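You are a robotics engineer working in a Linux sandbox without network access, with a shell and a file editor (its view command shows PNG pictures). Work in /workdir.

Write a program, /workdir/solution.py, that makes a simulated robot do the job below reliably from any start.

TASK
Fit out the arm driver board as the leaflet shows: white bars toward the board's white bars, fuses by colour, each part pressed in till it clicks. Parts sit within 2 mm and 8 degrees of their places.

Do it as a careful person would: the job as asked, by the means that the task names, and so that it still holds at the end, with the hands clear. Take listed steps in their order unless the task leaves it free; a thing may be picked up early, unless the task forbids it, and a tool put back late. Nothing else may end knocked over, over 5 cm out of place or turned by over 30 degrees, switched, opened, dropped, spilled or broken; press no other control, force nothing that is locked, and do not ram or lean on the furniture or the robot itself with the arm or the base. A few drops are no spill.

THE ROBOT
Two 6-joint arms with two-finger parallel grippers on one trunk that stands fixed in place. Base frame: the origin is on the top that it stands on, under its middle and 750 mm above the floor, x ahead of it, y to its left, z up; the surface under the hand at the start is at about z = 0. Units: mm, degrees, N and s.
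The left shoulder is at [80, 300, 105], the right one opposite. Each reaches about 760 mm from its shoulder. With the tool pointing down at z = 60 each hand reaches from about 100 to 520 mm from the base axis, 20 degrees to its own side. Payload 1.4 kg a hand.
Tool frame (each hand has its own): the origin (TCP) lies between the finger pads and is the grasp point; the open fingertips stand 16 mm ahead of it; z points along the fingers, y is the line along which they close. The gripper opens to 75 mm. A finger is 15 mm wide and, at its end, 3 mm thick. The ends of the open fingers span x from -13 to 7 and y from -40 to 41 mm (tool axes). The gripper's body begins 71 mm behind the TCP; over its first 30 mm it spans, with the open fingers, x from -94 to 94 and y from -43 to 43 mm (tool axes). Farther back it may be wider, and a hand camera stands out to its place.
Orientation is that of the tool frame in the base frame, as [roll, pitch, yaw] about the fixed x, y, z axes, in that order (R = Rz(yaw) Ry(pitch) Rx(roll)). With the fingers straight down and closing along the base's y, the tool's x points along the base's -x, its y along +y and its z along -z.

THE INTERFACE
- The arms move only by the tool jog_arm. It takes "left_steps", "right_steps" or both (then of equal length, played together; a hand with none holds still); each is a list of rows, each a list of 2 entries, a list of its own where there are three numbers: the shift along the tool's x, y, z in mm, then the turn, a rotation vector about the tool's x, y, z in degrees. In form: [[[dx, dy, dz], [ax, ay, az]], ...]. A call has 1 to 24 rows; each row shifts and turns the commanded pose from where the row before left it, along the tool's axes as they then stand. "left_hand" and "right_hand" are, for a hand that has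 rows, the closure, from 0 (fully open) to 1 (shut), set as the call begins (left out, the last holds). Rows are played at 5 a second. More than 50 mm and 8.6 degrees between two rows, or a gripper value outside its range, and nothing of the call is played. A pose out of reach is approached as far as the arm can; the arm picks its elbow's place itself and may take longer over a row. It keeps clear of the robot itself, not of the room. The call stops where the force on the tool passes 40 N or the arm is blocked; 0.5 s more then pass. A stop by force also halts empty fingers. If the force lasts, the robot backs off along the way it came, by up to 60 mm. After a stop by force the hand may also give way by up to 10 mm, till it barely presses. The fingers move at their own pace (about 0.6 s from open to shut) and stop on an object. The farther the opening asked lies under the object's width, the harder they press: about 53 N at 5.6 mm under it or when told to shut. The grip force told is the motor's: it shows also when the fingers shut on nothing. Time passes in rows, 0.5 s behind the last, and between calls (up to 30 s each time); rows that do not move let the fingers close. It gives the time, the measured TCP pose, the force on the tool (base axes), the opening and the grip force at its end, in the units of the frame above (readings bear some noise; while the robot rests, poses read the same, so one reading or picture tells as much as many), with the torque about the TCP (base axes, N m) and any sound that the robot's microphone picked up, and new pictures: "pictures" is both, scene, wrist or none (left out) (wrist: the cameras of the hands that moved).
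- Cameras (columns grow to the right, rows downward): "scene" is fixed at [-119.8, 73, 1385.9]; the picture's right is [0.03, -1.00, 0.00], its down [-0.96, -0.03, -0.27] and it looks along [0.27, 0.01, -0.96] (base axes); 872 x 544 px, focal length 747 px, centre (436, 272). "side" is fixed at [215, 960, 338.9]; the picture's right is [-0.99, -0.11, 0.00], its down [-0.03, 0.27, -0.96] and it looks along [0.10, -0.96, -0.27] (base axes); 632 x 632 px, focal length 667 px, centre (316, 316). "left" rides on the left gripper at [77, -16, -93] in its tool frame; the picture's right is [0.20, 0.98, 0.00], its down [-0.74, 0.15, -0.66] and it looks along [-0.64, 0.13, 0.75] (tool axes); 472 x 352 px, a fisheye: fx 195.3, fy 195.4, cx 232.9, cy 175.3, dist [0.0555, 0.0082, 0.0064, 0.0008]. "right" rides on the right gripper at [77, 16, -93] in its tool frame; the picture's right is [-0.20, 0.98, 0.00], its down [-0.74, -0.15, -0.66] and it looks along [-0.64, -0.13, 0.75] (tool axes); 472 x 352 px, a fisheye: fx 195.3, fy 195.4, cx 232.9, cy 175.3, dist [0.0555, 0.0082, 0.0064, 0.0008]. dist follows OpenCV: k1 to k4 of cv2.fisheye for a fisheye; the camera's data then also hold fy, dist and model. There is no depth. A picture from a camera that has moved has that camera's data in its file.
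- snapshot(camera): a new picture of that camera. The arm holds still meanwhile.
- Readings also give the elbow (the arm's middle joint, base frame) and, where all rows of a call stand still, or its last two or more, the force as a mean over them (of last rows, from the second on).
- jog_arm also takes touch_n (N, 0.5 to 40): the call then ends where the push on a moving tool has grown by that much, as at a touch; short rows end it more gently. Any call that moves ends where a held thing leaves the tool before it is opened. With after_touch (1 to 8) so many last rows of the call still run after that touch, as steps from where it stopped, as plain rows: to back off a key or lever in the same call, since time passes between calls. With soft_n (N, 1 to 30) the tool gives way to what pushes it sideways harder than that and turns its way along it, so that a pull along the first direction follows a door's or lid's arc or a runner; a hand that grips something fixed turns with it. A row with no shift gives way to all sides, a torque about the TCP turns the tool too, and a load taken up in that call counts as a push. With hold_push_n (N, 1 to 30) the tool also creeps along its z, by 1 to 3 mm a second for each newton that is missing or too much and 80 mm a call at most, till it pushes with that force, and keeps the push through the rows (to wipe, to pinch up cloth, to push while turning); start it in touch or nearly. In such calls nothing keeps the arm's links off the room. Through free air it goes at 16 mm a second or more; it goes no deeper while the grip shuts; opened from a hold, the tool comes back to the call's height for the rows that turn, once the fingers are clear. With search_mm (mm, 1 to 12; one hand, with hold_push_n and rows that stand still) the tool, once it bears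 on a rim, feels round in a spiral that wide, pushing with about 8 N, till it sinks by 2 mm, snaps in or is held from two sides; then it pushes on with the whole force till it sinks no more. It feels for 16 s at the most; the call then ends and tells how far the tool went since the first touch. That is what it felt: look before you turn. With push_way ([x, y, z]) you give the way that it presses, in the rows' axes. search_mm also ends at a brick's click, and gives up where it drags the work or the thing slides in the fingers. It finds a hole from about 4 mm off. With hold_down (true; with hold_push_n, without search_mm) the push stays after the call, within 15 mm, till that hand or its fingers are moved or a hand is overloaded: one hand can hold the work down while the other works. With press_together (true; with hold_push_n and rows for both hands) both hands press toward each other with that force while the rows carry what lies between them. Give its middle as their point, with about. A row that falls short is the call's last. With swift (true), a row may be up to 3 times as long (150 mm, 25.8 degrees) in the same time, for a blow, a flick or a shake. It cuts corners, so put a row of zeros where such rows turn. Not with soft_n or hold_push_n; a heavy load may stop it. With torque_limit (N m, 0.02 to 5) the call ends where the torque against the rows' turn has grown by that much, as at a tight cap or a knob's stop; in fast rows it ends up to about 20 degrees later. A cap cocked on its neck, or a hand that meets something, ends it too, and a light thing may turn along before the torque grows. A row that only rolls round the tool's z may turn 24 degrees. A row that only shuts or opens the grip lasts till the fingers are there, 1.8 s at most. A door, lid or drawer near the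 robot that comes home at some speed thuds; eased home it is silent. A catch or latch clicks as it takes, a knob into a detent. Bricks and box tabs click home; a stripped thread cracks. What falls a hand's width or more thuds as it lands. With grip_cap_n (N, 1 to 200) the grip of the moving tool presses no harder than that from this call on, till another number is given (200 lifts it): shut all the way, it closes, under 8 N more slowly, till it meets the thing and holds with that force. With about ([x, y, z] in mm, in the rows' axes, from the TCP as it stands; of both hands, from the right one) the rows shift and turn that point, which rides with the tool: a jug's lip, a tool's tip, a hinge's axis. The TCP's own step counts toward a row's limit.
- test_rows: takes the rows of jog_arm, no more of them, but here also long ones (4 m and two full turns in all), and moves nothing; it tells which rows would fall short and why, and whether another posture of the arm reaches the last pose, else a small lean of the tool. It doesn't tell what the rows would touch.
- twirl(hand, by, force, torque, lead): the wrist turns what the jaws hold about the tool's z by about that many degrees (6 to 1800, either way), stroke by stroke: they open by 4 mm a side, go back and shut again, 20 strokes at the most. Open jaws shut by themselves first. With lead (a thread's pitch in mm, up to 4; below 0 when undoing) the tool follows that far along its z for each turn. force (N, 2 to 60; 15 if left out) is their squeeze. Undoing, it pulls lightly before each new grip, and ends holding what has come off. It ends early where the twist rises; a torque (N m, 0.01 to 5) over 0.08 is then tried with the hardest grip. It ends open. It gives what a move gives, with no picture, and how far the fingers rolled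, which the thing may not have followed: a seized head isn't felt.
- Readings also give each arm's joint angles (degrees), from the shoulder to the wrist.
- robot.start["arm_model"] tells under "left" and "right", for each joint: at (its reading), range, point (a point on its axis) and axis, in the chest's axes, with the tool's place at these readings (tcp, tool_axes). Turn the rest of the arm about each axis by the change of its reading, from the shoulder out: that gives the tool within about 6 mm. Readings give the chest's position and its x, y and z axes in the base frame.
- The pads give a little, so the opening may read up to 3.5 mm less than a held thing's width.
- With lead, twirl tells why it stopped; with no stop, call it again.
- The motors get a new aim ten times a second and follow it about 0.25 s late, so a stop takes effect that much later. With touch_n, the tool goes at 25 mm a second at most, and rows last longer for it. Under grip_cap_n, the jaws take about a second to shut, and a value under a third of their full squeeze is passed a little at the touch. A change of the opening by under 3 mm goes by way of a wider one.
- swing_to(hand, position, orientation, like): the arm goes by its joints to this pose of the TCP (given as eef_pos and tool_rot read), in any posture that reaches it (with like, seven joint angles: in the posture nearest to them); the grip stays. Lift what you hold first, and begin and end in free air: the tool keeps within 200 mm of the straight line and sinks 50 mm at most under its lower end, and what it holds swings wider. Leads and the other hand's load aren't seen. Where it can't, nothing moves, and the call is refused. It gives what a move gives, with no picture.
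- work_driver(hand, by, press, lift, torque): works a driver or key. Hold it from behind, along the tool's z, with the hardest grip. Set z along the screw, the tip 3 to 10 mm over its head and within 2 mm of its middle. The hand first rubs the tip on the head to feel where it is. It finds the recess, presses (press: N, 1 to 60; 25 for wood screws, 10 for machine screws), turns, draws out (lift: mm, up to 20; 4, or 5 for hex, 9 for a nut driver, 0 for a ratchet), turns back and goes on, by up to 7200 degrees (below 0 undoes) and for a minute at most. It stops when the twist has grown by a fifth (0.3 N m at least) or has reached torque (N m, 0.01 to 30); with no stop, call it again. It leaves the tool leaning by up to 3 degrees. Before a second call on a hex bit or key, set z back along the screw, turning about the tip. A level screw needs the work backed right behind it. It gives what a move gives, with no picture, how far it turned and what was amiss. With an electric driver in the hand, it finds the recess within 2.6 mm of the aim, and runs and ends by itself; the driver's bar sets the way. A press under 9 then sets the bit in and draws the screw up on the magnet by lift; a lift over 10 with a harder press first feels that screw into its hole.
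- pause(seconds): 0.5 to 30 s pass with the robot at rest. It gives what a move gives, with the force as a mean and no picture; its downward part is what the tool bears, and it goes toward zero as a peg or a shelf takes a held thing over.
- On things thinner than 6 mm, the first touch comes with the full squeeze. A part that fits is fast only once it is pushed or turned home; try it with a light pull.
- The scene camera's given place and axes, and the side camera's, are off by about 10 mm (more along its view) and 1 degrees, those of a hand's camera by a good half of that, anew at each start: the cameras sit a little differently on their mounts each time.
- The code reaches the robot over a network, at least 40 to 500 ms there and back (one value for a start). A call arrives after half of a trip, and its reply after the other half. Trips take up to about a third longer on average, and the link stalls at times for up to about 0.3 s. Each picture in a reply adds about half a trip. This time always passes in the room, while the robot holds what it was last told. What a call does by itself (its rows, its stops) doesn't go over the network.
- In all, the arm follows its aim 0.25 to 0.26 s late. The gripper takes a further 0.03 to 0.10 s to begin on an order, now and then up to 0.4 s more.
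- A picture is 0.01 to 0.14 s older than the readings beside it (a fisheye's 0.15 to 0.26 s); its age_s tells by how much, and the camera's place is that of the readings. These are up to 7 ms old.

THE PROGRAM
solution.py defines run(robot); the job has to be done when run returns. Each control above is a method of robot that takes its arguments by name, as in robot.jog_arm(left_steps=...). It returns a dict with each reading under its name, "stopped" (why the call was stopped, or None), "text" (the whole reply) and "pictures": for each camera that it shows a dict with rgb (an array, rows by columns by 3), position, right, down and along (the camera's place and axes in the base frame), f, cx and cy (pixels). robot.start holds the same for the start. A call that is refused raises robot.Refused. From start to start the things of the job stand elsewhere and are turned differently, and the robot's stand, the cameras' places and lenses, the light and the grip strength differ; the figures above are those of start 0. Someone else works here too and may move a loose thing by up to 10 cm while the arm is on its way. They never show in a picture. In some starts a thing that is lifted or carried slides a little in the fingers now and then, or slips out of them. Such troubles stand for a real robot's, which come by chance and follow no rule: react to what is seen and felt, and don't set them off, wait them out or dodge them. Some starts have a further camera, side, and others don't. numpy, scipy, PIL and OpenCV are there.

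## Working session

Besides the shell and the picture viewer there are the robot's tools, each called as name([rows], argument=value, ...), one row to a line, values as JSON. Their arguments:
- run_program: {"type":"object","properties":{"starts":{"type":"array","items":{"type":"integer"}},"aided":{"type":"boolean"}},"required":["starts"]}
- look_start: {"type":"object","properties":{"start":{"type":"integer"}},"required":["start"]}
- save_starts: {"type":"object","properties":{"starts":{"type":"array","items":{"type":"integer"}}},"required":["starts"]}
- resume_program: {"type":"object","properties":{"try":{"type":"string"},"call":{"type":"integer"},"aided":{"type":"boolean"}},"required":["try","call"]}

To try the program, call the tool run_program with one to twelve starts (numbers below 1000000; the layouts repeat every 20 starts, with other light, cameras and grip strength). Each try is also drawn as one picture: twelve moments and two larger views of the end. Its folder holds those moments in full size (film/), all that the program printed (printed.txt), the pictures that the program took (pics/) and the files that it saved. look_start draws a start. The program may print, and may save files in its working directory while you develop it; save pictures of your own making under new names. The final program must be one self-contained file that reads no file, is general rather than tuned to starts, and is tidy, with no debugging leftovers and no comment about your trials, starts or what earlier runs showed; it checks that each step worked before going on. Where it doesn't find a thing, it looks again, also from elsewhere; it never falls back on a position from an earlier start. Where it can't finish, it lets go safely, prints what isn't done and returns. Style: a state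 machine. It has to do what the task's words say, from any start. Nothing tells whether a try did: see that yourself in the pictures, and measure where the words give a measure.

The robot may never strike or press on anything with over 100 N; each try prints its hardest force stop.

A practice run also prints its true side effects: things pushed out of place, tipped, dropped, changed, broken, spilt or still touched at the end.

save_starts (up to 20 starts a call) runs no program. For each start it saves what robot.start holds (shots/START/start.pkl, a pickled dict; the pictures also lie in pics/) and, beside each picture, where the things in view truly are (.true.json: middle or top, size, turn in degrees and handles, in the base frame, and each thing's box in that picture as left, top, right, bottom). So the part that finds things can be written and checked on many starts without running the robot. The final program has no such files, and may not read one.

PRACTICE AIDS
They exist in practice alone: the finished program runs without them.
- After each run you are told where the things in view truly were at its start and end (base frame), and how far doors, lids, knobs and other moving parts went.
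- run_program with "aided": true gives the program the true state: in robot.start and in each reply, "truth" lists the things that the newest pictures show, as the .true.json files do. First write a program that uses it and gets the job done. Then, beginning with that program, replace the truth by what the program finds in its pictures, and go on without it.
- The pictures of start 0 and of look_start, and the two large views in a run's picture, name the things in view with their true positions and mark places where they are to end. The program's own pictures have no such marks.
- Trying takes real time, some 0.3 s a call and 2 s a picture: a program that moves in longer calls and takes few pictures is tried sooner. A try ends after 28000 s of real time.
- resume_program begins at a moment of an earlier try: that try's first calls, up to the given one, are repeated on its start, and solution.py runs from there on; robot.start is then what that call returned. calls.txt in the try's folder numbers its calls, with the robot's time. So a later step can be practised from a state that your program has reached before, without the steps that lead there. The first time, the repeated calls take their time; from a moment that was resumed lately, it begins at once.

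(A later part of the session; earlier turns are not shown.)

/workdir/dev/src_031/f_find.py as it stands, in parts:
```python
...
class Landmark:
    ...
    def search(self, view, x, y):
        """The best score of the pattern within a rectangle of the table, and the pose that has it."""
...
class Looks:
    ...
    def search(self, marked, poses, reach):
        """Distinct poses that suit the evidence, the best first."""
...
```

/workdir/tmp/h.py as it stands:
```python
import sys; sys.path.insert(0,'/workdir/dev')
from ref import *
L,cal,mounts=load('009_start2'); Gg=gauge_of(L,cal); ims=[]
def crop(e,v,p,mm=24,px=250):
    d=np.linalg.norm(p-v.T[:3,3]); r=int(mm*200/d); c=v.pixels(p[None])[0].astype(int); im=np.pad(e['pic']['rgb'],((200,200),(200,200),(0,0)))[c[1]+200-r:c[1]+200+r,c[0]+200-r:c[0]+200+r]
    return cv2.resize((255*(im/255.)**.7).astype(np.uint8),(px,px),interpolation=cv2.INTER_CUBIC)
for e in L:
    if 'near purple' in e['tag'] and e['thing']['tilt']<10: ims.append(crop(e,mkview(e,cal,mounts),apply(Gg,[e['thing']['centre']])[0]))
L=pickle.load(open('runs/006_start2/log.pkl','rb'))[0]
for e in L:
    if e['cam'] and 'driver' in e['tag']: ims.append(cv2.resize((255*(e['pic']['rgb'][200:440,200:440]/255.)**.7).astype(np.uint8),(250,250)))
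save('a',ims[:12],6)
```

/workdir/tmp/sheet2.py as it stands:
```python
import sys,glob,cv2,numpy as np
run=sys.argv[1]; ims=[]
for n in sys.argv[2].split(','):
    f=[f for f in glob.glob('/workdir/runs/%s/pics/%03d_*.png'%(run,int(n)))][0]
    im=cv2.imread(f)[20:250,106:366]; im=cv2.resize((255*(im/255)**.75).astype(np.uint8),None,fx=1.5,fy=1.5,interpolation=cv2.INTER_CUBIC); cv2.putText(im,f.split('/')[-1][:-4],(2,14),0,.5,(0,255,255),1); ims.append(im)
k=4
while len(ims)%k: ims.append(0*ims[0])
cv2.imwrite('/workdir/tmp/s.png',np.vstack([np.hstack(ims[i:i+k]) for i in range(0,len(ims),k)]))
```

View /workdir/tmp/s74.png

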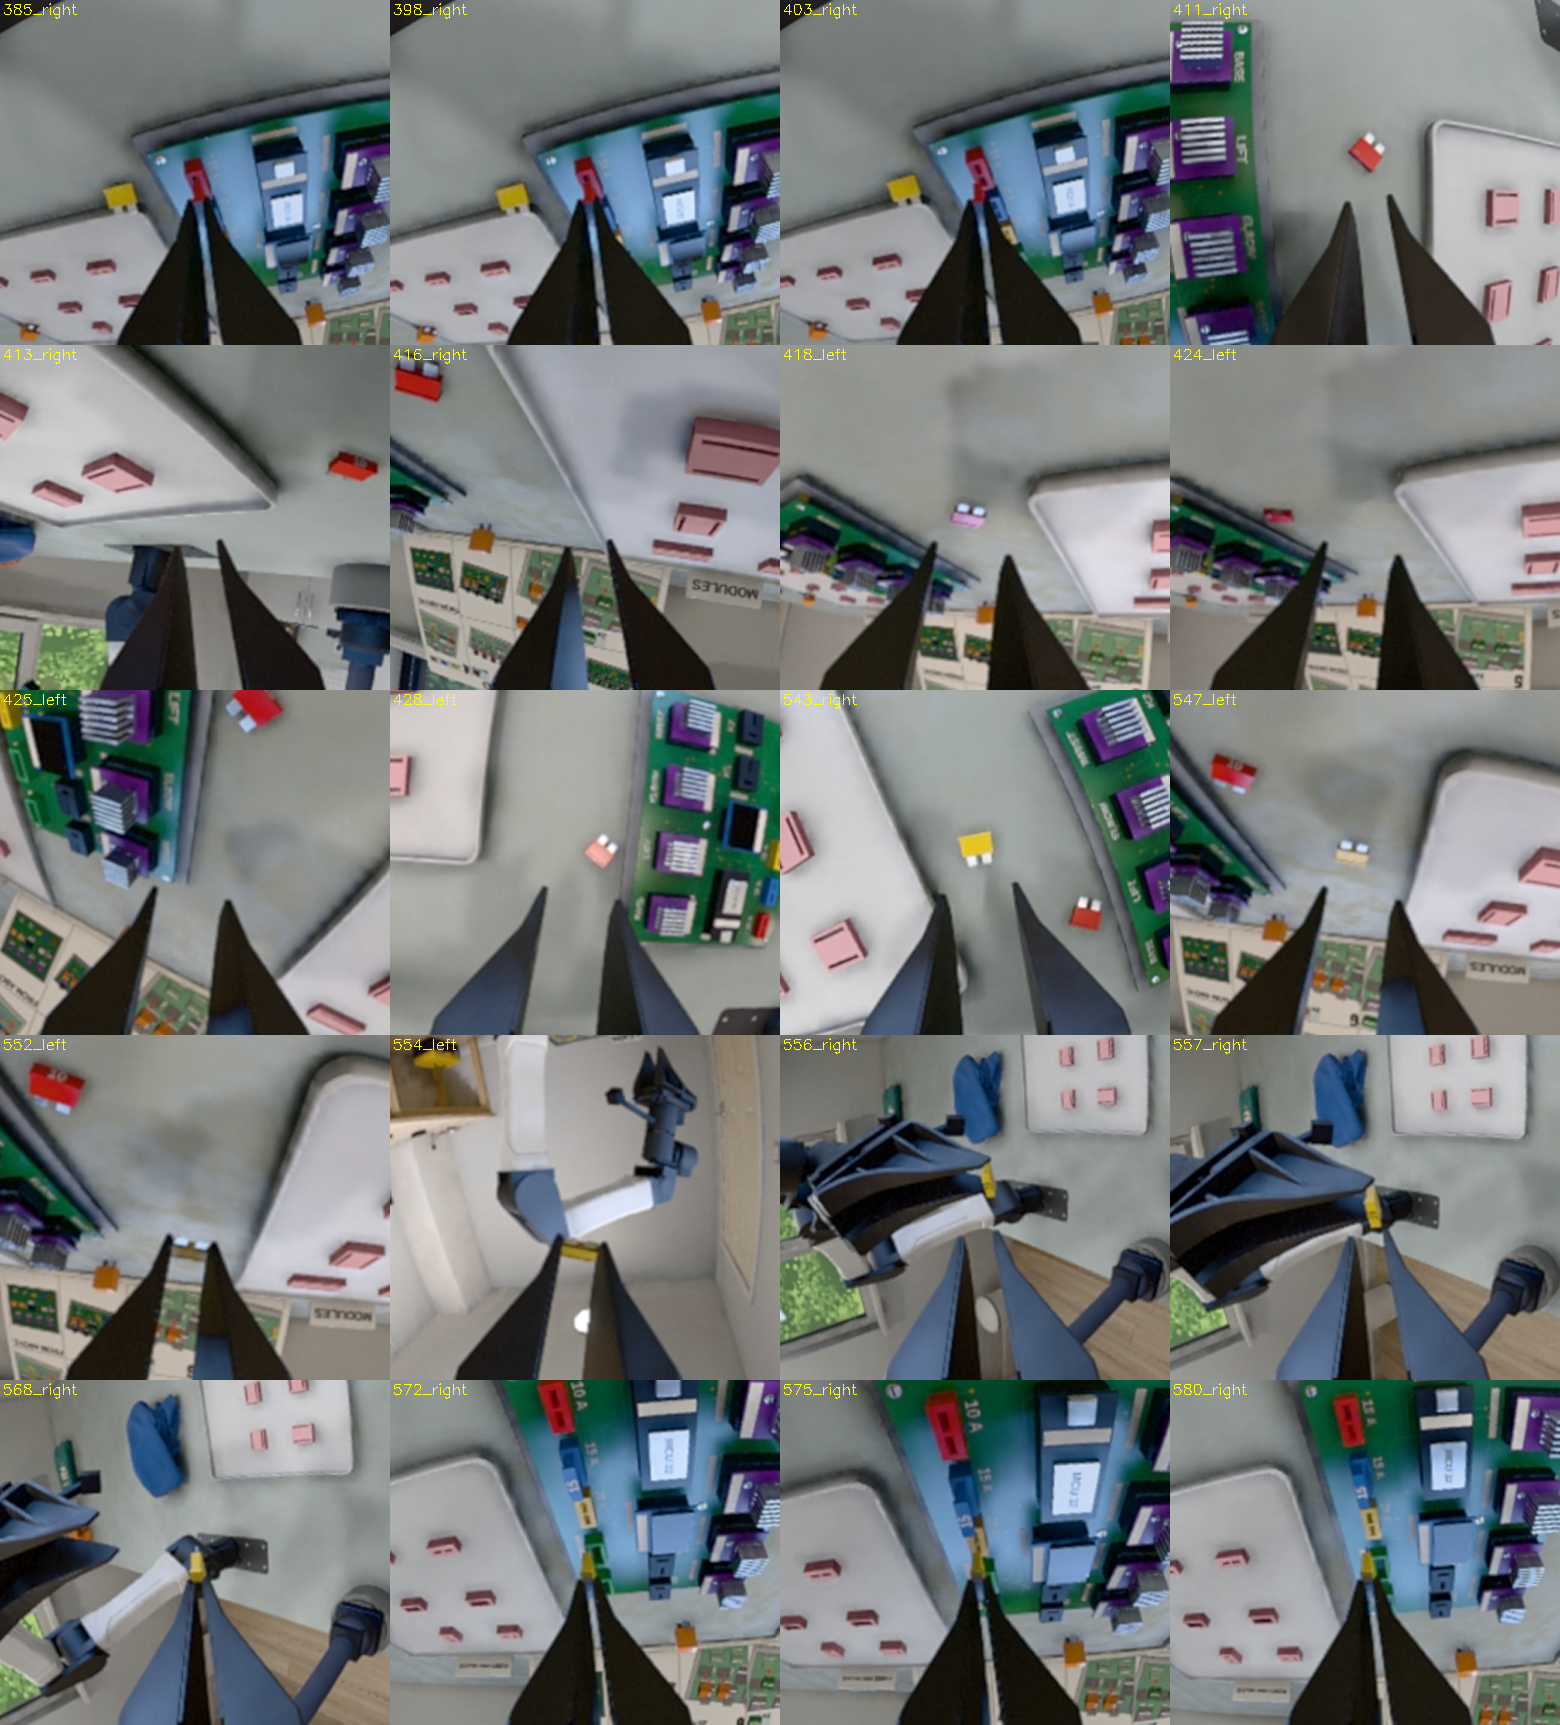

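```bash
cd /workdir; cat dev/h.py; ls runs | sed 's/_start.*//' | uniq -c | tail -14 | tr '\n' ' '; grep -h -A12 "hand_over" runs/024_start48/dev.txt | head -60
```

```text
"""dev harness: logging, state pickles, resume"""
from sol import *
import sol,pickle,time,glob,io,os,traceback,sys
np.set_printoptions(precision=2,suppress=True,linewidth=170)
D6=lambda T:log6(T)/spread(1,1)
LOG=[None]
def dprint(*a):
    if LOG[0]: print(*a,file=LOG[0],flush=True)
    else: print(*a)
sol.dprint=dprint
KNOWN=('stopped','text','time_s','eef_pos','tool_rot','force','torque','gap','angles','elbow','position','axes','pictures','truth','taken','arm_model','so far')
class Rob:
    def __init__(s,robot,n=0): s.robot=robot; s.start=robot.start; s.Refused=robot.Refused; s.n=n; s.truth=robot.start.get('truth') or []; s.last=robot.start; s.trace=[]
    def __getattr__(s,name):
        def call(**k):
            try: r=getattr(s.robot,name)(**k)
            except s.Refused as e: dprint('   ! refused',name,e); raise
            s.n+=1; s.last=r; s.truth=r.get('truth') or s.truth
            s.trace.append((s.n,name,k,{a:b for a,b in r.items() if a not in('pictures','truth')}))
            for key in r:
                if not key.endswith(KNOWN) and 'allow' not in key: dprint('   !',s.n,key,':',str(r[key])[:200])
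            if r.get('stopped'): dprint('   !',s.n,'stopped',r['stopped'])
            return r
        return call
class P(pickle.Pickler):
    def persistent_id(s,o):
        if isinstance(o,Rob): return ('robot',)
        if isinstance(o,tuple) and len(o)==5 and o[0] is Stopped: return ('troubles',)
        if isinstance(o,Kind): return ('kind',o.name)
        if isinstance(o,Terrain): return ('none',)
        if isinstance(o,np.ndarray) and o.ndim==3 and o.shape[2]==3 and o.shape[0]>300: return ('none',)
class U(pickle.Unpickler):
    def persistent_load(s,p): return s.rob if p[0]=='robot' else (Stopped,Blocked,getattr(s.rob,'Refused',Blocked),ValueError,cv2.error) if p[0]=='troubles' else None if p[0]=='none' else KINDS[p[1]]
KL=leaflet_order(); KINDS={k.name:k for k in KL}; sol.leaflet_order=lambda:KL
def load_state(f,rob=None):
    u=U(open(f,'rb')); u.rob=rob; return u.load()
VIEWS=[]
_view=Arm.view
def view(s):
    v=_view(s); r=s.robot
    if isinstance(r,Rob): VIEWS.append(dict(n=r.n,side=s.side,q=s.q,way=s.way,gap=s.gap,T=v.T,tool=v.fingers[1],truth=r.truth,pic={k:x for k,x in s.reply['pictures'][s.side].items() if k!='rgb'})); v.n=r.n
    return v
Arm.view=view
def desc(p):
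    if not p: return 'NONE'
    h=lambda x:'%s w%.0f g%.0f c%.1f p%s z%s'%(x.arm.side[0],x.grasp.width,x.gap-x.grasp.width,x.cost,x.grasp.T[:3,3].round(),x.grasp.T[:3,2].round(1))
    return '%.1f %s | %s | %s'%(p.cost,'hand%s'%p.station[:3,3].round() if p.station is not None else 'seat%s'%p.goal[:2,3].round() if p.seat else 'down%s'%p.goal[:2,3].round(),h(p.pick),h(p.put))
FITS=[]
class Dev(Job):
    def dev(s,tag,a,b=None,c=None):
        n=s.rob.n
        if tag=='plan': dprint('   plan',desc(a))
        elif isinstance(a,Fit):
            m=a.matches[0]; dprint('   %d %s d%s ag %.2f ex %.0f sup %.2f merit %.0f'%(n,tag,D6(inv(b)@a.T),a.agreement,a.explained,a.support,a.merit)+(' | slid d%s ex %.0f'%(D6(inv(a.T)@c.T),c.explained) if c and c.explained>1.04*a.explained else ''))
            I=m.patch.image; im=np.hstack([np.clip(I,0,1)**.8,np.clip(I-m.rest,0,1)**.8])*255; cv2.imwrite('m/%03d_%s.png'%(n,tag),im[...,::-1].astype(np.uint8))
            FITS.append((n,tag,s.kind and s.kind.name,a.T,b))
        elif a is None: dprint('   %d %s NONE'%(n,tag))
        elif b is not None: dprint('   %d %s d%s'%(n,tag,D6(inv(b)@a)))
        else: dprint('   %d %s'%(n,tag),a)
    def setback(s,reason,weight=1):
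        if sys.exc_info()[0] and issubclass(sys.exc_info()[0],(ValueError,cv2.error)): traceback.print_exc(file=LOG[0])
        dprint('   ** %d %s'%(s.rob.n,reason)); s.setbacks[s.kind]+=weight; s.stuck+=weight; s.notes=getattr(s,'notes',[])+['%d %s %s'%(s.rob.n,s.kind and s.kind.name[:4],reason[:28])]
    SAVE=('choose','decide','route','align','review')
    LIMIT=900; T0=time.time(); MINUTES=85; NOTES=32
    def step(s,state):
        name=state.__name__
        dprint('[%d %.0fs cpu %.0f real %.0f,%dM] %s %s'%(s.rob.n,s.rob.last['time_s'],time.process_time(),time.time()-s.T0,rss(),name,s.kind.name if s.kind else ''))
        if name in s.SAVE:
            s.state=name; P(open('st/%03d_%s_%.1f.pkl'%(s.rob.n,name,s.rob.last['time_s']),'wb')).dump((s.rob.n,s.rob.last['time_s'],s.__dict__))
        if s.rob.n>s.LIMIT or time.time()-s.T0>60*s.MINUTES or len(getattr(s,'notes',[]))>s.NOTES or os.path.exists('/workdir/STOP') or os.path.exists('STOP'): return None
        nxt=super().step(state)
        if name in('survey','search'):
            for p in s.world.parts: dprint('    ',p.kind.name,p.middle,'%.0f'%p.score)
        return nxt
JOB=[None]
World.dev=lambda s,*a:JOB[0] and JOB[0].dev(*a)
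def main(robot,cls=Dev,state=None):
    rob=Rob(robot); LOG[0]=open('dev.txt','w'); os.makedirs('m',exist_ok=True); os.makedirs('st',exist_ok=True); job=None
    try:
        if robot.start['time_s']>0:
            f=sorted(glob.glob('/workdir/runs/*_start%s/st/*_%.1f.pkl'%(os.getcwd().split('start')[-1],robot.start['time_s'])),key=os.path.getmtime)
            run0=f[0].split('/')[3]; f=[x for x in f if x.split('/')[3]==run0][0]
            JOB[0]=job=cls.__new__(cls); n,t,d=load_state(f,rob); job.__dict__=d; rob.n=n; job.notes=[]; dprint('resumed',f); job.survey_terrain()
            if hasattr(job,'resumed'): job.resumed()
            st=getattr(job,state or job.state)
            while st: st=job.step(st)
        else: JOB[0]=job=cls(rob); job.rob=rob; job.run()
    except Exception: traceback.print_exc(file=sys.stdout)
    finally:
        pickle.dump((VIEWS,rob.trace,FITS),open('log.pkl','wb')); N=getattr(job,'notes',[])
        import resource; print(rob.n,'calls, cpu %.0f rss %.0f seats %d;'%(time.process_time(),resource.getrusage(0).ru_maxrss/1e3,sum(x.taken for x in job.world.seats)),len(N),'setbacks:','; '.join(N[:14]))
def run(robot): main(robot)
class Run:
    """a logged run"""
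    def __init__(s,name):
        s.dir=min(glob.glob('/workdir/runs/%s*'%name),key=len); s.V,s.trace,s.F=pickle.load(open(s.dir+'/log.pkl','rb')); s.VN={v['n']:v for v in s.V}
        fs=sorted(glob.glob(s.dir+'/pics/*.png'),key=lambda f:int(f.split('/')[-1].split('_')[0])); shot=[t[0] for t in s.trace if t[2].get('pictures','none')!='none']; s.files=dict(zip(shot[::-1],fs[::-1])); s.extra=len(fs)-len(shot)
    def view(s,n):
        v=s.VN[n]; rgb=cv2.imread(s.files[n])[...,::-1]; w=View(dict(v['pic'],rgb=rgb),v['T'])
        w.side,w.q,w.way,w.gap,w.sure,w.n=v['side'],v['q'],v['way'],v['gap'],True,n; w.fingers=(Model(finger_solids(v['gap'])),v['tool'])
        return w.hide(palm_model(v['gap']),v['tool'],3)
    def state(s,n,name=''):
        fs=[f for f in glob.glob(s.dir+'/st/*%s*.pkl'%name) if int(f.split('/')[-1].split('_')[0])<=n]
        f=max(fs,key=lambda f:int(f.split('/')[-1].split('_')[0])); job=Dev.__new__(Dev); job.__dict__=load_state(f,type('R',(),dict(n=n))())[2]; return job
      1 018       1 019       1 020       5 021       8 022      10 023      10 024      10 025       1 026       1 027       1 028       1 029       1 030      10 031 [332 1069s cpu 206 real 2728,275M] hand_over red fuse
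   334 held d[-0.01 -1.17  0.01 -3.31  0.22 -0.15] ag 0.51 ex 361 sup 0.64 merit 635 | slid d[ 0.09 -1.12 -0.58 -1.46  0.22 -0.15] ex 377
      twins [667. 325. 328.]
   336 offered d[ 0.12  2.67  1.24 -3.92 -1.15 -1.86] ag 0.58 ex 231 sup 0.52 merit 370
      twins [437. 233. 233.]
   337 offered d[ 0.22 -0.32  0.18 -2.4  -2.32 -0.4 ] ag 0.46 ex 158 sup 0.34 merit 165
      trim [ 1.67 -0.75 -0.43]
      trim [ 2.01  0.39 -0.42]
      trim [ 0.8   1.58 -0.42]
      trim [-0.76  0.05 -0.29]
      trim [-1.99 -0.25 -0.35]
      trim [-1.44 -0.66 -0.4 ]
      trim [-0.73  0.4  -0.32]
--
[371 1178s cpu 216 real 2948,276M] hand_over blue fuse
   373 held d[ 0.36  1.28 -0.15  5.33 -0.95 -2.01] ag 0.72 ex 450 sup 0.70 merit 780 | slid d[ 0.17  0.66 -0.47  0.9  -1.22 -1.98] ex 474
      twins [822. 352. 352.]
   375 offered d[-0.35 -1.28  1.17  1.21  0.74 -2.82] ag 0.71 ex 261 sup 0.62 merit 476
      twins [478. 177. 177.]
   376 offered d[ 0.22 -1.28  0.15 -1.09 -1.5  -0.3 ] ag 0.63 ex 236 sup 0.59 merit 416
      trim [ 0.63  2.04 -0.3 ]
      trim [2.71 1.36 0.52]
      trim [ 0.9  -0.05  0.73]
      trim [-0.83 -0.35  0.71]
      trim [-2.2  -0.65  0.61]
      trim [0.14 0.23 0.77]
   382 at d[-0.58 -0.32 -0.76  1.94 -0.79  0.82]
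--
[428 1372s cpu 257 real 3344,277M] hand_over yellow fuse
   429 held d[ 0.08  0.37 -0.02 -0.17 -0.2   0.2 ] ag 0.52 ex 354 sup 0.58 merit 570
      twins [560. 164. 166.]
   430 offered d[-0.46  0.33  0.67 -0.5   1.04  1.46] ag 0.77 ex 189 sup 0.61 merit 336
      twins [363. 242. 242.]
   431 offered d[-0.87 -1.17  0.85  3.18 -1.4   0.19] ag 0.75 ex 163 sup 0.61 merit 317
      trim [-1.54 -0.51  0.47]
      trim [ 1.76 -2.31  0.52]
      trim [ 1.3  -1.23  0.82]
      trim [-0.37  0.91  0.7 ]
      trim [-0.87  1.94  0.78]
      trim [-1.36  0.06  0.74]
      trim [-0.28 -1.06  0.82]
--
[511 1612s cpu 293 real 3829,279M] hand_over relay
   513 held d[-0.05 -0.97 -0.86 -0.2   0.23  0.07] ag 0.75 ex 470 sup 0.58 merit 854
      twins [884. 235. 183.   6.]
   515 offered d[-0.19  1.19  1.18  0.47  1.04 -0.96] ag 0.78 ex 750 sup 0.64 merit 1315
      twins [1312.  431.  385.  392.]
   516 offered d[-0.    0.02 -0.16  0.06  0.57 -0.73] ag 0.66 ex 599 sup 0.64 merit 1158
      trim [ 1.3   0.05 -0.6 ]
      trim [-0.84 -0.52 -0.42]
      trim [-3.44 -0.12 -0.51]
      trim [-0.16 -0.16 -0.56]
   522 at d[ 0.59 -1.59  1.25  0.09 -0.35 -0.82]
   523 grip gap 15.1 of 15.5
   526 held d[ 0.85  0.09 -1.05 -0.32 -0.79  1.48] ag 0.37 ex 605 sup 0.61 merit 1051
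```

```bash
cd /workdir; python3 tmp/sheet2.py 031_start72 192,193,194,196,199,202,203,204,205,219,222,223,224,230,233,234,235,242,245,249; grep -n "def fit" -A75 src/b_vision.py
```

```text
345:def fit(views, model, T, sigma, levels=((2, 5), (1, 5)), scenery=(), stiffness=1.0, wobble=0.0):
346-    """Moves a model from T until it matches the views, coarse to fine.
347-
348-    Sigma tells how far it may be from T, in its own axes; the cameras may be off by about `wobble` mm, all or each.
349-    """
350-    start, prior = T, np.diag(1 / sigma ** 2) if sigma.ndim == 1 else np.linalg.inv(sigma)
351-    play = np.array([np.diag(spread(mm, 0.3 * mm) ** 2) for mm in np.broadcast_to(wobble, len(views))])
352-    offsets = np.zeros((len(views), 6))
353-    for step, rounds in levels:
354-        patches = [Patch(view, apply(T, model.points), 7 * step, step) for view in views]
355-        for patch in patches:
356-            patch.set_scenery([*scenery, *patch.view.scenery])
357-        for _ in range(rounds):
358-            matches = [Match(patch, model, T @ exp6(offset), stiffness) for patch, offset in zip(patches, offsets)]
359-            normals, pulls = map(np.array, zip(*(match.normal_equations() for match in matches)))
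360-            yields = np.linalg.inv(np.eye(6) + normals @ play)
361-            pulls = 1.3 * pulls + np.einsum("nij,nj->ni", normals, offsets)
362-            information = (yields @ normals).sum(0)
363-            move = np.linalg.solve(information + prior,
364-                                   np.einsum("nij,nj->i", yields, pulls) + prior @ log6(inv(T) @ start))
365-            T, before = T @ exp6(move), offsets
366-            offsets = np.einsum("nij,nj->ni", play @ yields, pulls - normals @ move)
367-            change = move + offsets - before
368-            if np.einsum("ni,nij,nj", change, normals, change) < 0.5 * len(views):
369-                break
370-    return Fit(T, information, matches)
```

View /workdir/tmp/s.png

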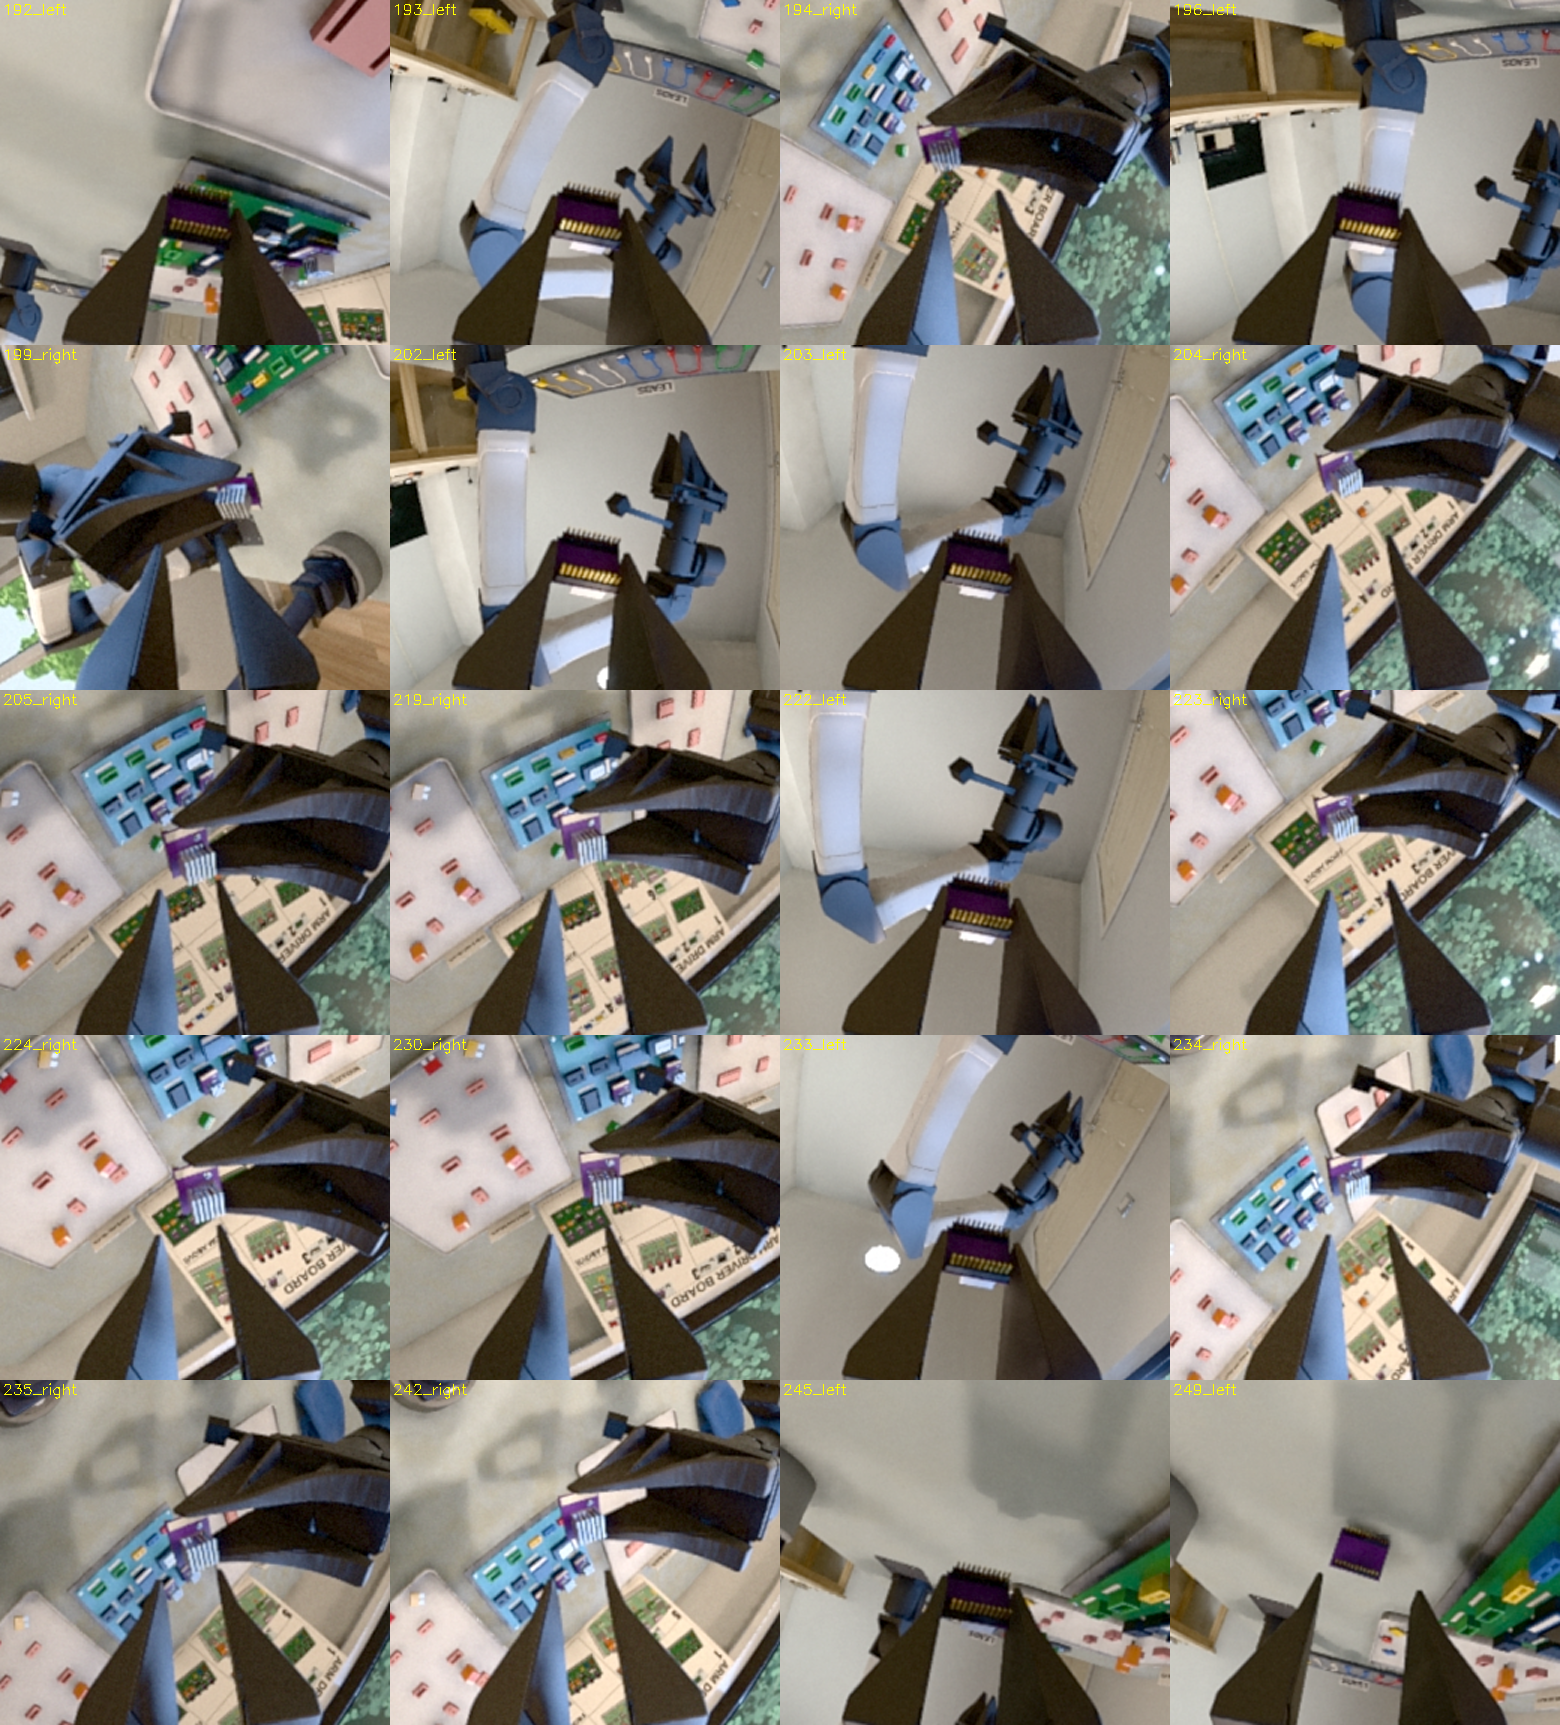

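```bash
cd /workdir; cat > tmp/k5.py <<'E'
import glob,re,numpy as np
rows=[]
for f in sorted(glob.glob('/workdir/runs/02[1-4]_*/dev.txt')):
    t=open(f).read()
    for m in re.finditer(r'\] hand_over ([a-z ]+)\n((?:(?!\[\d+ \d+s).*\n)*)',t):
        b=m.group(2); g=re.search(r'grip gap ([\d.]+) of ([\d.]+)\n(?:.*\n)*?.* held d\[([^\]]*)\].*?(?:slid d\[([^\]]*)\] ex (\d+))?\n',b)
        if 'offered' not in b: continue
        if g: rows.append((f.split('/')[3],m.group(1),np.linalg.norm(np.array(g.group(3).split(),float)[:3])))
        else: rows.append((f.split('/')[3],m.group(1),-1 if 'stopped at' in b else -2 if 'did not get' in b else -3))
print(len(rows)); v=np.array([r[2] for r in rows]); print('miss',(v==-1).sum(),'noplace',(v==-2).sum(),'other',(v==-3).sum(),np.percentile(v[v>=0],[50,75,90,97]).round(1))
print([(r[0],r[1],round(float(r[2]),1)) for r in rows if r[2] in(-1,-2) or r[2]>3.5])
E
python3 tmp/k5.py; grep -c "not at 4.5\|not at 16.8" runs/025_*/printed.txt runs/031_*/printed.txt | grep -v ":0"; sed -n 195,343p src/b_vision.py
```

```text
147
miss 13 noplace 11 other 11 [2.1 3.1 3.8 6.3]
[('021_start12', 'red fuse', -1.0), ('022_start13', 'relay', -2.0), ('022_start13', 'relay', 10.6), ('022_start13', 'relay', 6.9), ('022_start15', 'relay', 3.7), ('022_start3', 'red fuse', -2.0), ('022_start3', 'red fuse', -2.0), ('022_start5', 'driver', -1.0), ('022_start5', 'driver', 5.1), ('022_start7', 'plug', 4.6), ('022_start9', 'driver', 6.4), ('023_start20', 'red fuse', -2.0), ('023_start20', 'blue fuse', 3.6), ('023_start22', 'driver', 4.5), ('023_start22', 'blue fuse', -2.0), ('023_start27', 'blue fuse', -2.0), ('023_start29', 'plug', 6.1), ('023_start29', 'relay', 3.8), ('023_start32', 'red fuse', -2.0), ('023_start32', 'red fuse', -1.0), ('023_start32', 'red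 fuse', -1.0), ('023_start32', 'red fuse', -1.0), ('023_start32', 'red fuse', -1.0), ('023_start32', 'red fuse', -1.0), ('023_start32', 'red fuse', -1.0), ('023_start32', 'red fuse', -1.0), ('023_start32', 'blue fuse', -1.0), ('023_start32', 'yellow fuse', -2.0), ('023_start33', 'relay', 3.7), ('023_start35', 'red fuse', -2.0), ('023_start35', 'red fuse', -1.0), ('023_start35', 'red fuse', -2.0), ('023_start35', 'red fuse', -1.0), ('023_start35', 'red fuse', -1.0), ('023_start37', 'driver', 7.5), ('024_start43', 'blue fuse', -2.0), ('024_start48', 'yellow fuse', 4.9), ('024_start51', 'blue fuse', 4.1), ('024_start51', 'relay', 4.6)]
runs/025_start62/printed.txt:1
runs/031_start72/printed.txt:3
runs/031_start74/printed.txt:5
            near[y + y0, x + x0] = entry[hit]
            label[y + y0, x + x0] = first + model.ids[a:b][front][entries[:, hit].argmin(0)]


class Match:
    """How well a model at pose T explains a patch, with the colours of its regions left free."""

    def __init__(self, patch, model, T, stiffness=1.0):
        self.patch, self.model, self.T = patch, model, T
        self.noise, self.band = (0.06, 3) if patch.step == 1 else (0.1, 5)
        self.near, label = patch.near.copy(), patch.label.copy()
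        patch.cast(model, T, self.near, label, len(patch.colours))
        expected = np.vstack([patch.colours, model.colours(T)])
        present = np.bincount(label.ravel(), minlength=len(expected)) > 0
        present[0] = True
        self.used = np.flatnonzero(present)
        self.label = (np.cumsum(present) - 1)[label]
        self.own = self.used >= len(patch.colours)
        self.regions, count = self.used[self.own] - len(patch.colours), len(self.used)
        shares = np.bincount((patch.cell * count + self.label).ravel(), minlength=patch.valid.size * count)
        shares = smooth(shares.astype(np.float32).reshape(patch.height, patch.width, -1) / patch.FINE ** 2, patch.blur)
        self.cover = shares[..., self.own].sum(-1)
        self.area = (self.cover * patch.valid).sum()
        bare = (shares[..., 0] > 0.97) & (patch.valid > 0.9)
        if patch.step == 1 or not bare.any():
            self.ground = fill(patch.image, bare)
        else:
            self.ground = np.broadcast_to(np.median(patch.image[bare], 0), patch.image.shape)
        self.shares, seen = shares, (patch.image - shares[..., :1] * self.ground).reshape(-1, 3)
        self.valid = patch.valid * (1 - 0.9 * shares[..., self.own] @ model.rough[self.regions])
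        shares, valid = shares[..., 1:].reshape(len(seen), -1), self.valid.ravel()
        self.expected, weight = expected[self.used[1:]], valid
        for _ in range(2):
            weighted = shares * weight[:, None]
            self.colours = np.linalg.solve(weighted.T @ shares + stiffness * np.eye(count - 1),
                                           weighted.T @ seen + stiffness * self.expected).astype(np.float32)
            rest = seen - shares @ self.colours
            weight = valid / (1 + (rest ** 2).sum(1) / (3 * self.noise) ** 2)
        self.areas, self.rest = valid @ shares, rest.reshape(patch.image.shape)
        self.trust = weight.reshape(patch.height, patch.width, 1)
        self.detail = self.high_pass(self.rest)
        error = (self.detail ** 2).sum(-1).ravel() / self.noise ** 2
        self.weight, self.cost = valid / (1 + error), valid @ np.log1p(error)

    def high_pass(self, image):
        """Takes out slow changes of light, such as shadows and sheen."""
        return image - smooth(image * self.trust, self.band) / (smooth(self.trust, self.band) + 1e-4)

    def edges(self, *images):
        """A weight that is high along the model's edges, and the fine detail of the images."""
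        valid = self.patch.valid[..., None]
        lines = smooth(np.abs(np.gradient(self.shares[..., self.own], axis=(0, 1))).sum((0, 3)), 1)
        details = [(image - smooth(image * valid, 2) / (smooth(valid, 2) + 1e-4)) * valid for image in images]
        return np.minimum(lines / 0.3, 1) * self.valid ** 2, *details

    def painted(self, colours):
        return self.shares[..., 1:] @ colours.astype(np.float32) + self.shares[..., :1] * self.ground

    def agreement(self):
        """How well the picture's edges correlate with those of the model in its paint."""
        weight, drawn, seen = self.edges(self.painted(self.expected), self.patch.image)
        both, first, second = ((weight * (a * b).sum(-1)).sum() for a, b in ((drawn, seen), (drawn, drawn), (seen, seen)))
        return both / np.sqrt(first * second + 1e-9)

    def lengths(self):
        """Lengths in mm along the model's edges, by contrast.

        They are: what the picture has, what the model leaves over of that, what the model has in its paint,
        and how much of that the picture has in the same hues.
        """
        colours, mirrors = self.expected.copy(), np.flatnonzero(self.own[1:])[self.model.mirror[self.regions]]
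        colours[mirrors] = self.colours[mirrors]
        tones = (tone(image) * np.float32((1, 2.5, 2.5)) for image in (self.painted(colours), self.patch.image))
        weight, whole, left, *hues = self.edges(self.patch.image, self.rest.astype(np.float32), *tones)
        drawn, seen = (detail / np.sqrt((detail ** 2).sum(-1, keepdims=True) + 0.11 ** 2) for detail in hues)
        strengths = [np.log1p((detail ** 2).sum(-1) / 0.04 ** 2) for detail in (whole, left)]
        view = self.patch.view
        scale = np.linalg.norm(view.T[:3, 3] - self.T[:3, 3]) / view.focal[0]
        return [scale * (weight * each).sum() for each in (*strengths, (drawn ** 2).sum(-1), (drawn * seen).sum(-1))]

    def slopes(self):
        """Change of the picture with a step of the pose in the model's own frame."""
        patch = self.patch
        T = inv(patch.view.T) @ self.T
        label, near, cell, width = self.label.ravel(), self.near.ravel(), patch.cell.ravel(), self.label.shape[1]
        table, ground = np.vstack([(0, 0, 0), self.colours]).astype(np.float32), self.ground.reshape(-1, 3)
        slopes = np.zeros(patch.valid.size * 18)
        for axis, stride in enumerate((1, width)):
            a = np.flatnonzero(label[:-stride] != label[stride:])
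            a = a[a % width < width - 1]
            front = np.where(near[a] > near[a + stride], a, a + stride)
            a, front = a[self.own[label[front]]], front[self.own[label[front]]]
            b = a + stride
            points = (patch.rays.reshape(3, -1)[:, front] / near[front]).T.astype(float)
            at = patch.view.project(points + 0.01 * np.vstack([(0, 0, 0), T[:3, :3].T])[:, None])[..., axis]
            flow = (at[1:] - at[0]).T * 100 / (patch.step * patch.FINE)
            flow = np.hstack([flow, np.cross(apply(inv(T), points), flow)])
            before, after = (np.where(label[i, None] == 0, ground[cell[i]], table[label[i]]) for i in (a, b))
            change = ((before - after)[:, :, None] * flow[:, None, :]).ravel() / 2
            for i in (a, b):
                slopes += np.bincount((cell[i][:, None] * 18 + np.arange(18)).ravel(), change, slopes.size)
        slopes = slopes.astype(np.float32).reshape(patch.height, patch.width, 18)
        return self.high_pass(smooth(slopes, patch.blur)).reshape(-1, 6)

    def normal_equations(self):
        slopes = self.slopes()
        weighted = slopes * np.repeat(self.weight, 3)[:, None] / self.noise ** 2
        return (weighted.T @ slopes).astype(float), (weighted.T @ self.detail.ravel()).astype(float)


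@dataclass
class Fit:
    T: np.ndarray
    information: np.ndarray
    matches: list

    @property
    def agreement(self):
        return np.average([match.agreement() for match in self.matches],
                          weights=[np.sqrt(match.area) + 1e-6 for match in self.matches])

    @cached_property
    def lengths(self):
        return np.mean([match.lengths() for match in self.matches], 0)

    @property
    def explained(self):
        """How much of the pictures' edges the model accounts for, in whatever colours."""
        return self.lengths[0] - self.lengths[1]

    @property
    def share(self):
        return self.explained / (self.lengths[0] + 1e-6)

    @property
    def support(self):
        """The share of the model's edges that the pictures have in the right hues."""
        return self.lengths[3] / (self.lengths[2] + 1e-6)

    @property
    def hidden(self):
        """Whether too little of the model is in sight to judge by."""
        return self.lengths[2] < 100

    @property
    def merit(self):
        """Tells the right one from other poses of the same model."""
        return self.explained + 3 * self.lengths[3] - self.lengths[2]
```

```bash
cd /workdir; grep -n "def finger_solids" -B2 -A48 src/c_models.py; grep -n "class Model" -A42 src/b_vision.py; grep -n "def carried_spread" -A10 src/*.py | cut -d- -f2-; grep -n "def pinned" -A14 src/h_world.py; grep -A14 "\] hand_over" runs/023_start32/dev.txt | grep -v "trim\|twins" | head -60
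```

```text
154-
155-
156:def finger_solids(gap):
157-    return [(f"finger:{side}{k}",
158-             np.array([(x, side * (gap / 2 + y), z) for z, low, high, inner, thin, thick in FINGER[k:k + 2]
159-                       for x, y in ((low, inner), (high, inner), (high, thick), (low, thin))]))
160-            for side in (-1, 1) for k in range(len(FINGER) - 1)]
161-
162-
163-def palm_model(gap):
164-    """What else of the gripper shows in its own camera."""
165-    roots = [box("finger", (-88, 9), (side * gap / 2, side * (gap / 2 + 23)), (-72, -54)) for side in (-1, 1)]
166-    return Model(roots + [box("finger", (-94, 13), (y, y + 31), (-85, -67)) for y in (-62, -31, 0, 31)])
167-
168-
22:class Model:
23-    """Convex solids.  Faces of one material that look the same way form a region of one colour."""
24-
25-    def __init__(self, solids):
26-        self.regions, self.spans, self.starts = [], [], []
27-        planes, ids, points = [], [], []
28-        for material, corners in solids:
29-            faces, size = hull_planes(corners), np.ptp(corners, axis=0)
30-            self.spans.append((len(planes), len(planes) + len(faces)))
31-            for face in faces:
32-                axis = int(np.abs(face[:3]).argmax())
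33-                region = (material, axis, 1 if face[axis] > 0 else -1)
34-                if size.min() < 0.35:
35-                    region = (material, int(size.argmin()), 1)
36-                if region not in self.regions:
37-                    self.regions.append(region)
38-                planes.append(face)
39-                ids.append(self.regions.index(region))
40-            if size.max() > 45:  # long edges bend in a fisheye picture
41-                i, j = np.triu_indices(len(corners), 1)
42-                corners = np.vstack([corners] + [corners[i] * t + corners[j] * (1 - t) for t in (0.2, 0.4, 0.6, 0.8)])
43-            self.starts.append(sum(map(len, points)))
44-            points.append(corners)
45-        self.planes, self.ids, self.points = np.array(planes), np.array(ids), np.vstack(points)
46-        self.solids = [corners for _, corners in solids]
47-        self.paint = np.array([PAINT[name.split(":")[0]] for name, _, _ in self.regions]) / 255
48-        self.rough, self.mirror = (np.array([name.endswith(finish) for name, _, _ in self.regions])
49-                                   for finish in (":rough", ":mirror"))
50-        self.facing = np.array([sign * np.eye(3)[axis] for _, axis, sign in self.regions])
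51-
52-    def colours(self, T):
53-        """The colour to expect of each region under light from above."""
54-        return self.paint * (0.72 + 0.28 * self.facing @ T[2, :3])[:, None]
55-
56-
57-class View:
58-    """A fisheye picture and the pose of its camera."""
59-
60-    BLUR = 0.85
61-
62-    def __init__(self, picture, T):
63-        self.image, self.T, self.scenery = picture["rgb"].astype(np.float32) / 255, T, []
64-        self.focal = np.array([picture["f"], picture["fy"]])
src/a_geometry.py:93:def carried_spread(T, mm, degrees):
94-    """The covariance, in a pose's own axes, of errors along and about the axes that the pose is given in."""
95-    back = T[:3, :3].T
96-    change = np.block([[back, back @ np.cross(T[:3, 3], np.eye(3))], [np.zeros((3, 3)), back]])
97-    return change @ np.diag(spread(mm, degrees) ** 2) @ change.T
98-
99-
100-# ---------------------------------------------------------------- kinematics
101-
102-ARM_FOOT = {"left": (60, 300, 0), "right": (60, -300, 0)}
103-JOINT_AXES = (2, 1, 1, 1, 0, 2)
215:    def pinned(self, view, bare, board):
216-        """The view in a list, with its camera set right by the board as `bare` shows it; empty if it does not."""
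217-        found = self.board.match(bare, board, 0.05)
218-        self.dev("pinned", found, board) #DEV
219-        if not found or gap_between(found.T, board)[0] > 15:
220-            return []
221-        view.T = board @ inv(found.T) @ view.T
222-        return [view]
223-
224-    def shows_fitted(self, views, board, seat):
225-        """Whether views show a seat's socket to be filled, with its part right down and the right way round."""
226-        kind, T, socket, rest = seat.kind, board @ seat.T, [], []
227-        views = [view for view in views if view.share_seen(apply(T, kind.corners)) > 0.4]
228-        if not views:
229-            return False
[181 560s cpu 112 real 1160,274M] hand_over driver
   182 held d[-0.37  0.1   0.31 -0.44 -0.95 -0.4 ] ag 0.65 ex 295 sup 0.52 merit 628
   183 offered d[ 2.71 -2.07 -2.35 -5.6  -3.05  1.53] ag 0.22 ex 308 sup 0.35 merit 324
   184 offered d[-2.36  0.67 -0.15  1.86  2.01 -3.23] ag 0.38 ex 165 sup 0.44 merit 308
   190 at d[ 0.79 -0.72 -1.9   3.2   2.19 -0.53]
   191 grip gap 16.8 of 16.8
   194 held d[ 0.2   3.06  0.75  7.98 -0.53 -1.81] ag 0.79 ex 483 sup 0.66 merit 991
[194 589s cpu 113 real 1231,274M] route driver
--
[234 739s cpu 154 real 1559,277M] hand_over red fuse
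   235 held d[ 0.09 -0.51  0.05 -4.43 -0.25  0.08] ag 0.77 ex 263 sup 0.61 merit 548 | slid d[ 0.01  0.06  0.23  5.55 -0.68 -0.14] ex 274
   236 offered d[ 3.2   4.27 -1.4   2.06 -2.43 -0.3 ] ag 0.48 ex 251 sup 0.32 merit 244
   237 offered d[ 0.17 -0.59  0.57  0.57  0.11  1.59] ag 0.18 ex 127 sup 0.20 merit 46
   246 at d[ 2.81  1.81 -3.64 -0.95  1.02 -0.83]
   ** 246 the fingers did not get to their place
--
[249 772s cpu 167 real 1644,277M] hand_over red fuse
   251 held d[-0.01  0.28 -0.19  1.51 -0.26  0.02] ag 0.75 ex 222 sup 0.65 merit 517 | slid d[ 0.18  1.25 -0.83  3.52 -0.41  0.29] ex 237
   252 offered d[ 3.93  3.27 -2.91  2.21 -1.78 -0.93] ag 0.47 ex 219 sup 0.32 merit 209
   253 offered d[0.17 1.26 0.12 2.86 0.23 0.03] ag 0.20 ex 121 sup 0.16 merit 15
   263 at d[ 1.53 -2.16 -1.24 -1.69  0.8   1.3 ]
--
[267 821s cpu 179 real 1750,277M] hand_over red fuse
   269 held d[ 0.15  0.39 -0.28 -1.   -0.09 -0.53] ag 0.80 ex 419 sup 0.62 merit 685
   270 offered d[ 3.36  2.61 -2.88  1.41 -0.48 -0.28] ag 0.34 ex 214 sup 0.26 merit 176
   271 offered d[-0.   -0.66  0.61  0.58  1.06  1.37] ag 0.34 ex 186 sup 0.25 merit 135
   276 at d[ 1.09 -0.54 -2.33 -0.96  0.53  0.13]
   277 grip gap 0.0 of 4.5
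   ** 277 the fingers stopped at 0.0 mm, not at 4.5 mm
[280 861s cpu 180 real 1828,277M] route red fuse
   plan 6.6 hand[180.  77. 194.] | r w18 g0 c0.0 p[ 0. 15.  9.] z[-0.  -1.   0.1] | l w4 g7 c0.7 p[-4.  0. 27.] z[ 0.3  0.  -1. ]
[280 861s cpu 194 real 1844,277M] hand_over red fuse
   282 held d[ 0.32 -0.68  0.26 -1.13 -0.72  0.69] ag 0.46 ex 295 sup 0.33 merit 291 | slid d[-0.69 -3.41  2.42 -1.58 -0.11  0.28] ex 310
   284 offered d[-0.76  2.74  0.59  2.67  0.58 -0.6 ] ag 0.66 ex 261 sup 0.59 merit 442
   285 offered d[-0.14  0.29  0.29 -0.52  0.37 -0.46] ag 0.47 ex 165 sup 0.45 merit 240
   291 at d[ 0.56 -0.53 -2.39 -1.11  0.24  0.75]
   292 grip gap 0.0 of 4.5
   ** 292 the fingers stopped at 0.0 mm, not at 4.5 mm
[295 910s cpu 194 real 1927,278M] route red fuse
   plan 6.6 hand[219.  99. 152.] | r w18 g0 c0.0 p[ 0. 16.  9.] z[-0.  -1.   0.1] | l w4 g7 c0.7 p[ 4.  0. 27.] z[-0.3  0.  -1. ]
[295 910s cpu 207 real 1941,278M] hand_over red fuse
   298 held d[-0.36  0.75 -0.54  2.92  0.23 -0.39] ag 0.75 ex 240 sup 0.70 merit 625 | slid d[ 0.44  3.04 -2.25  3.78 -0.44  0.22] ex 252
   299 offered d[ 3.7   2.96 -2.04  3.02 -1.57 -0.47] ag 0.58 ex 249 sup 0.35 merit 260
   300 offered d[ 0.78  0.68 -0.26  0.3  -0.35 -1.08] ag 0.62 ex 241 sup 0.31 merit 225
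   305 at d[ 1.61 -0.35 -2.18  0.55  0.42 -0.38]
   306 grip gap 0.0 of 4.5
   ** 306 the fingers stopped at 0.0 mm, not at 4.5 mm
[309 958s cpu 208 real 2030,278M] route red fuse
   plan 6.7 hand[176.  62. 195.] | r w18 g0 c0.0 p[ 0. 15.  9.] z[-0.  -1.   0.1] | l w4 g7 c0.7 p[ 4.  0. 27.] z[-0.3  0.  -1. ]
[309 958s cpu 225 real 2048,278M] hand_over red fuse
   311 held d[ 0.1   0.86 -0.44  1.79  0.05 -0.29] ag 0.83 ex 365 sup 0.65 merit 666 | slid d[ 0.37  2.34 -2.01  1.96 -0.    0.02] ex 388
   312 offered d[ 3.3   2.53 -1.99  0.23 -1.31 -1.79] ag 0.46 ex 275 sup 0.41 merit 320
   313 offered d[ 1.51 -2.04 -0.63 -4.51 -1.63 -1.42] ag 0.43 ex 219 sup 0.39 merit 250
   320 at d[ 1.58  1.83 -2.46  4.08 -1.29  0.11]
   321 grip gap 0.0 of 4.5
   ** 321 the fingers stopped at 0.0 mm, not at 4.5 mm
[324 1006s cpu 225 real 2133,278M] route red fuse
--
[324 1006s cpu 239 real 2147,278M] hand_over red fuse
   326 held d[-0.03 -0.1   0.25 -1.11  0.24 -0.28] ag 0.73 ex 183 sup 0.60 merit 442 | slid d[-0.31 -1.87  1.82  3.78  0.22 -0.53] ex 216
```

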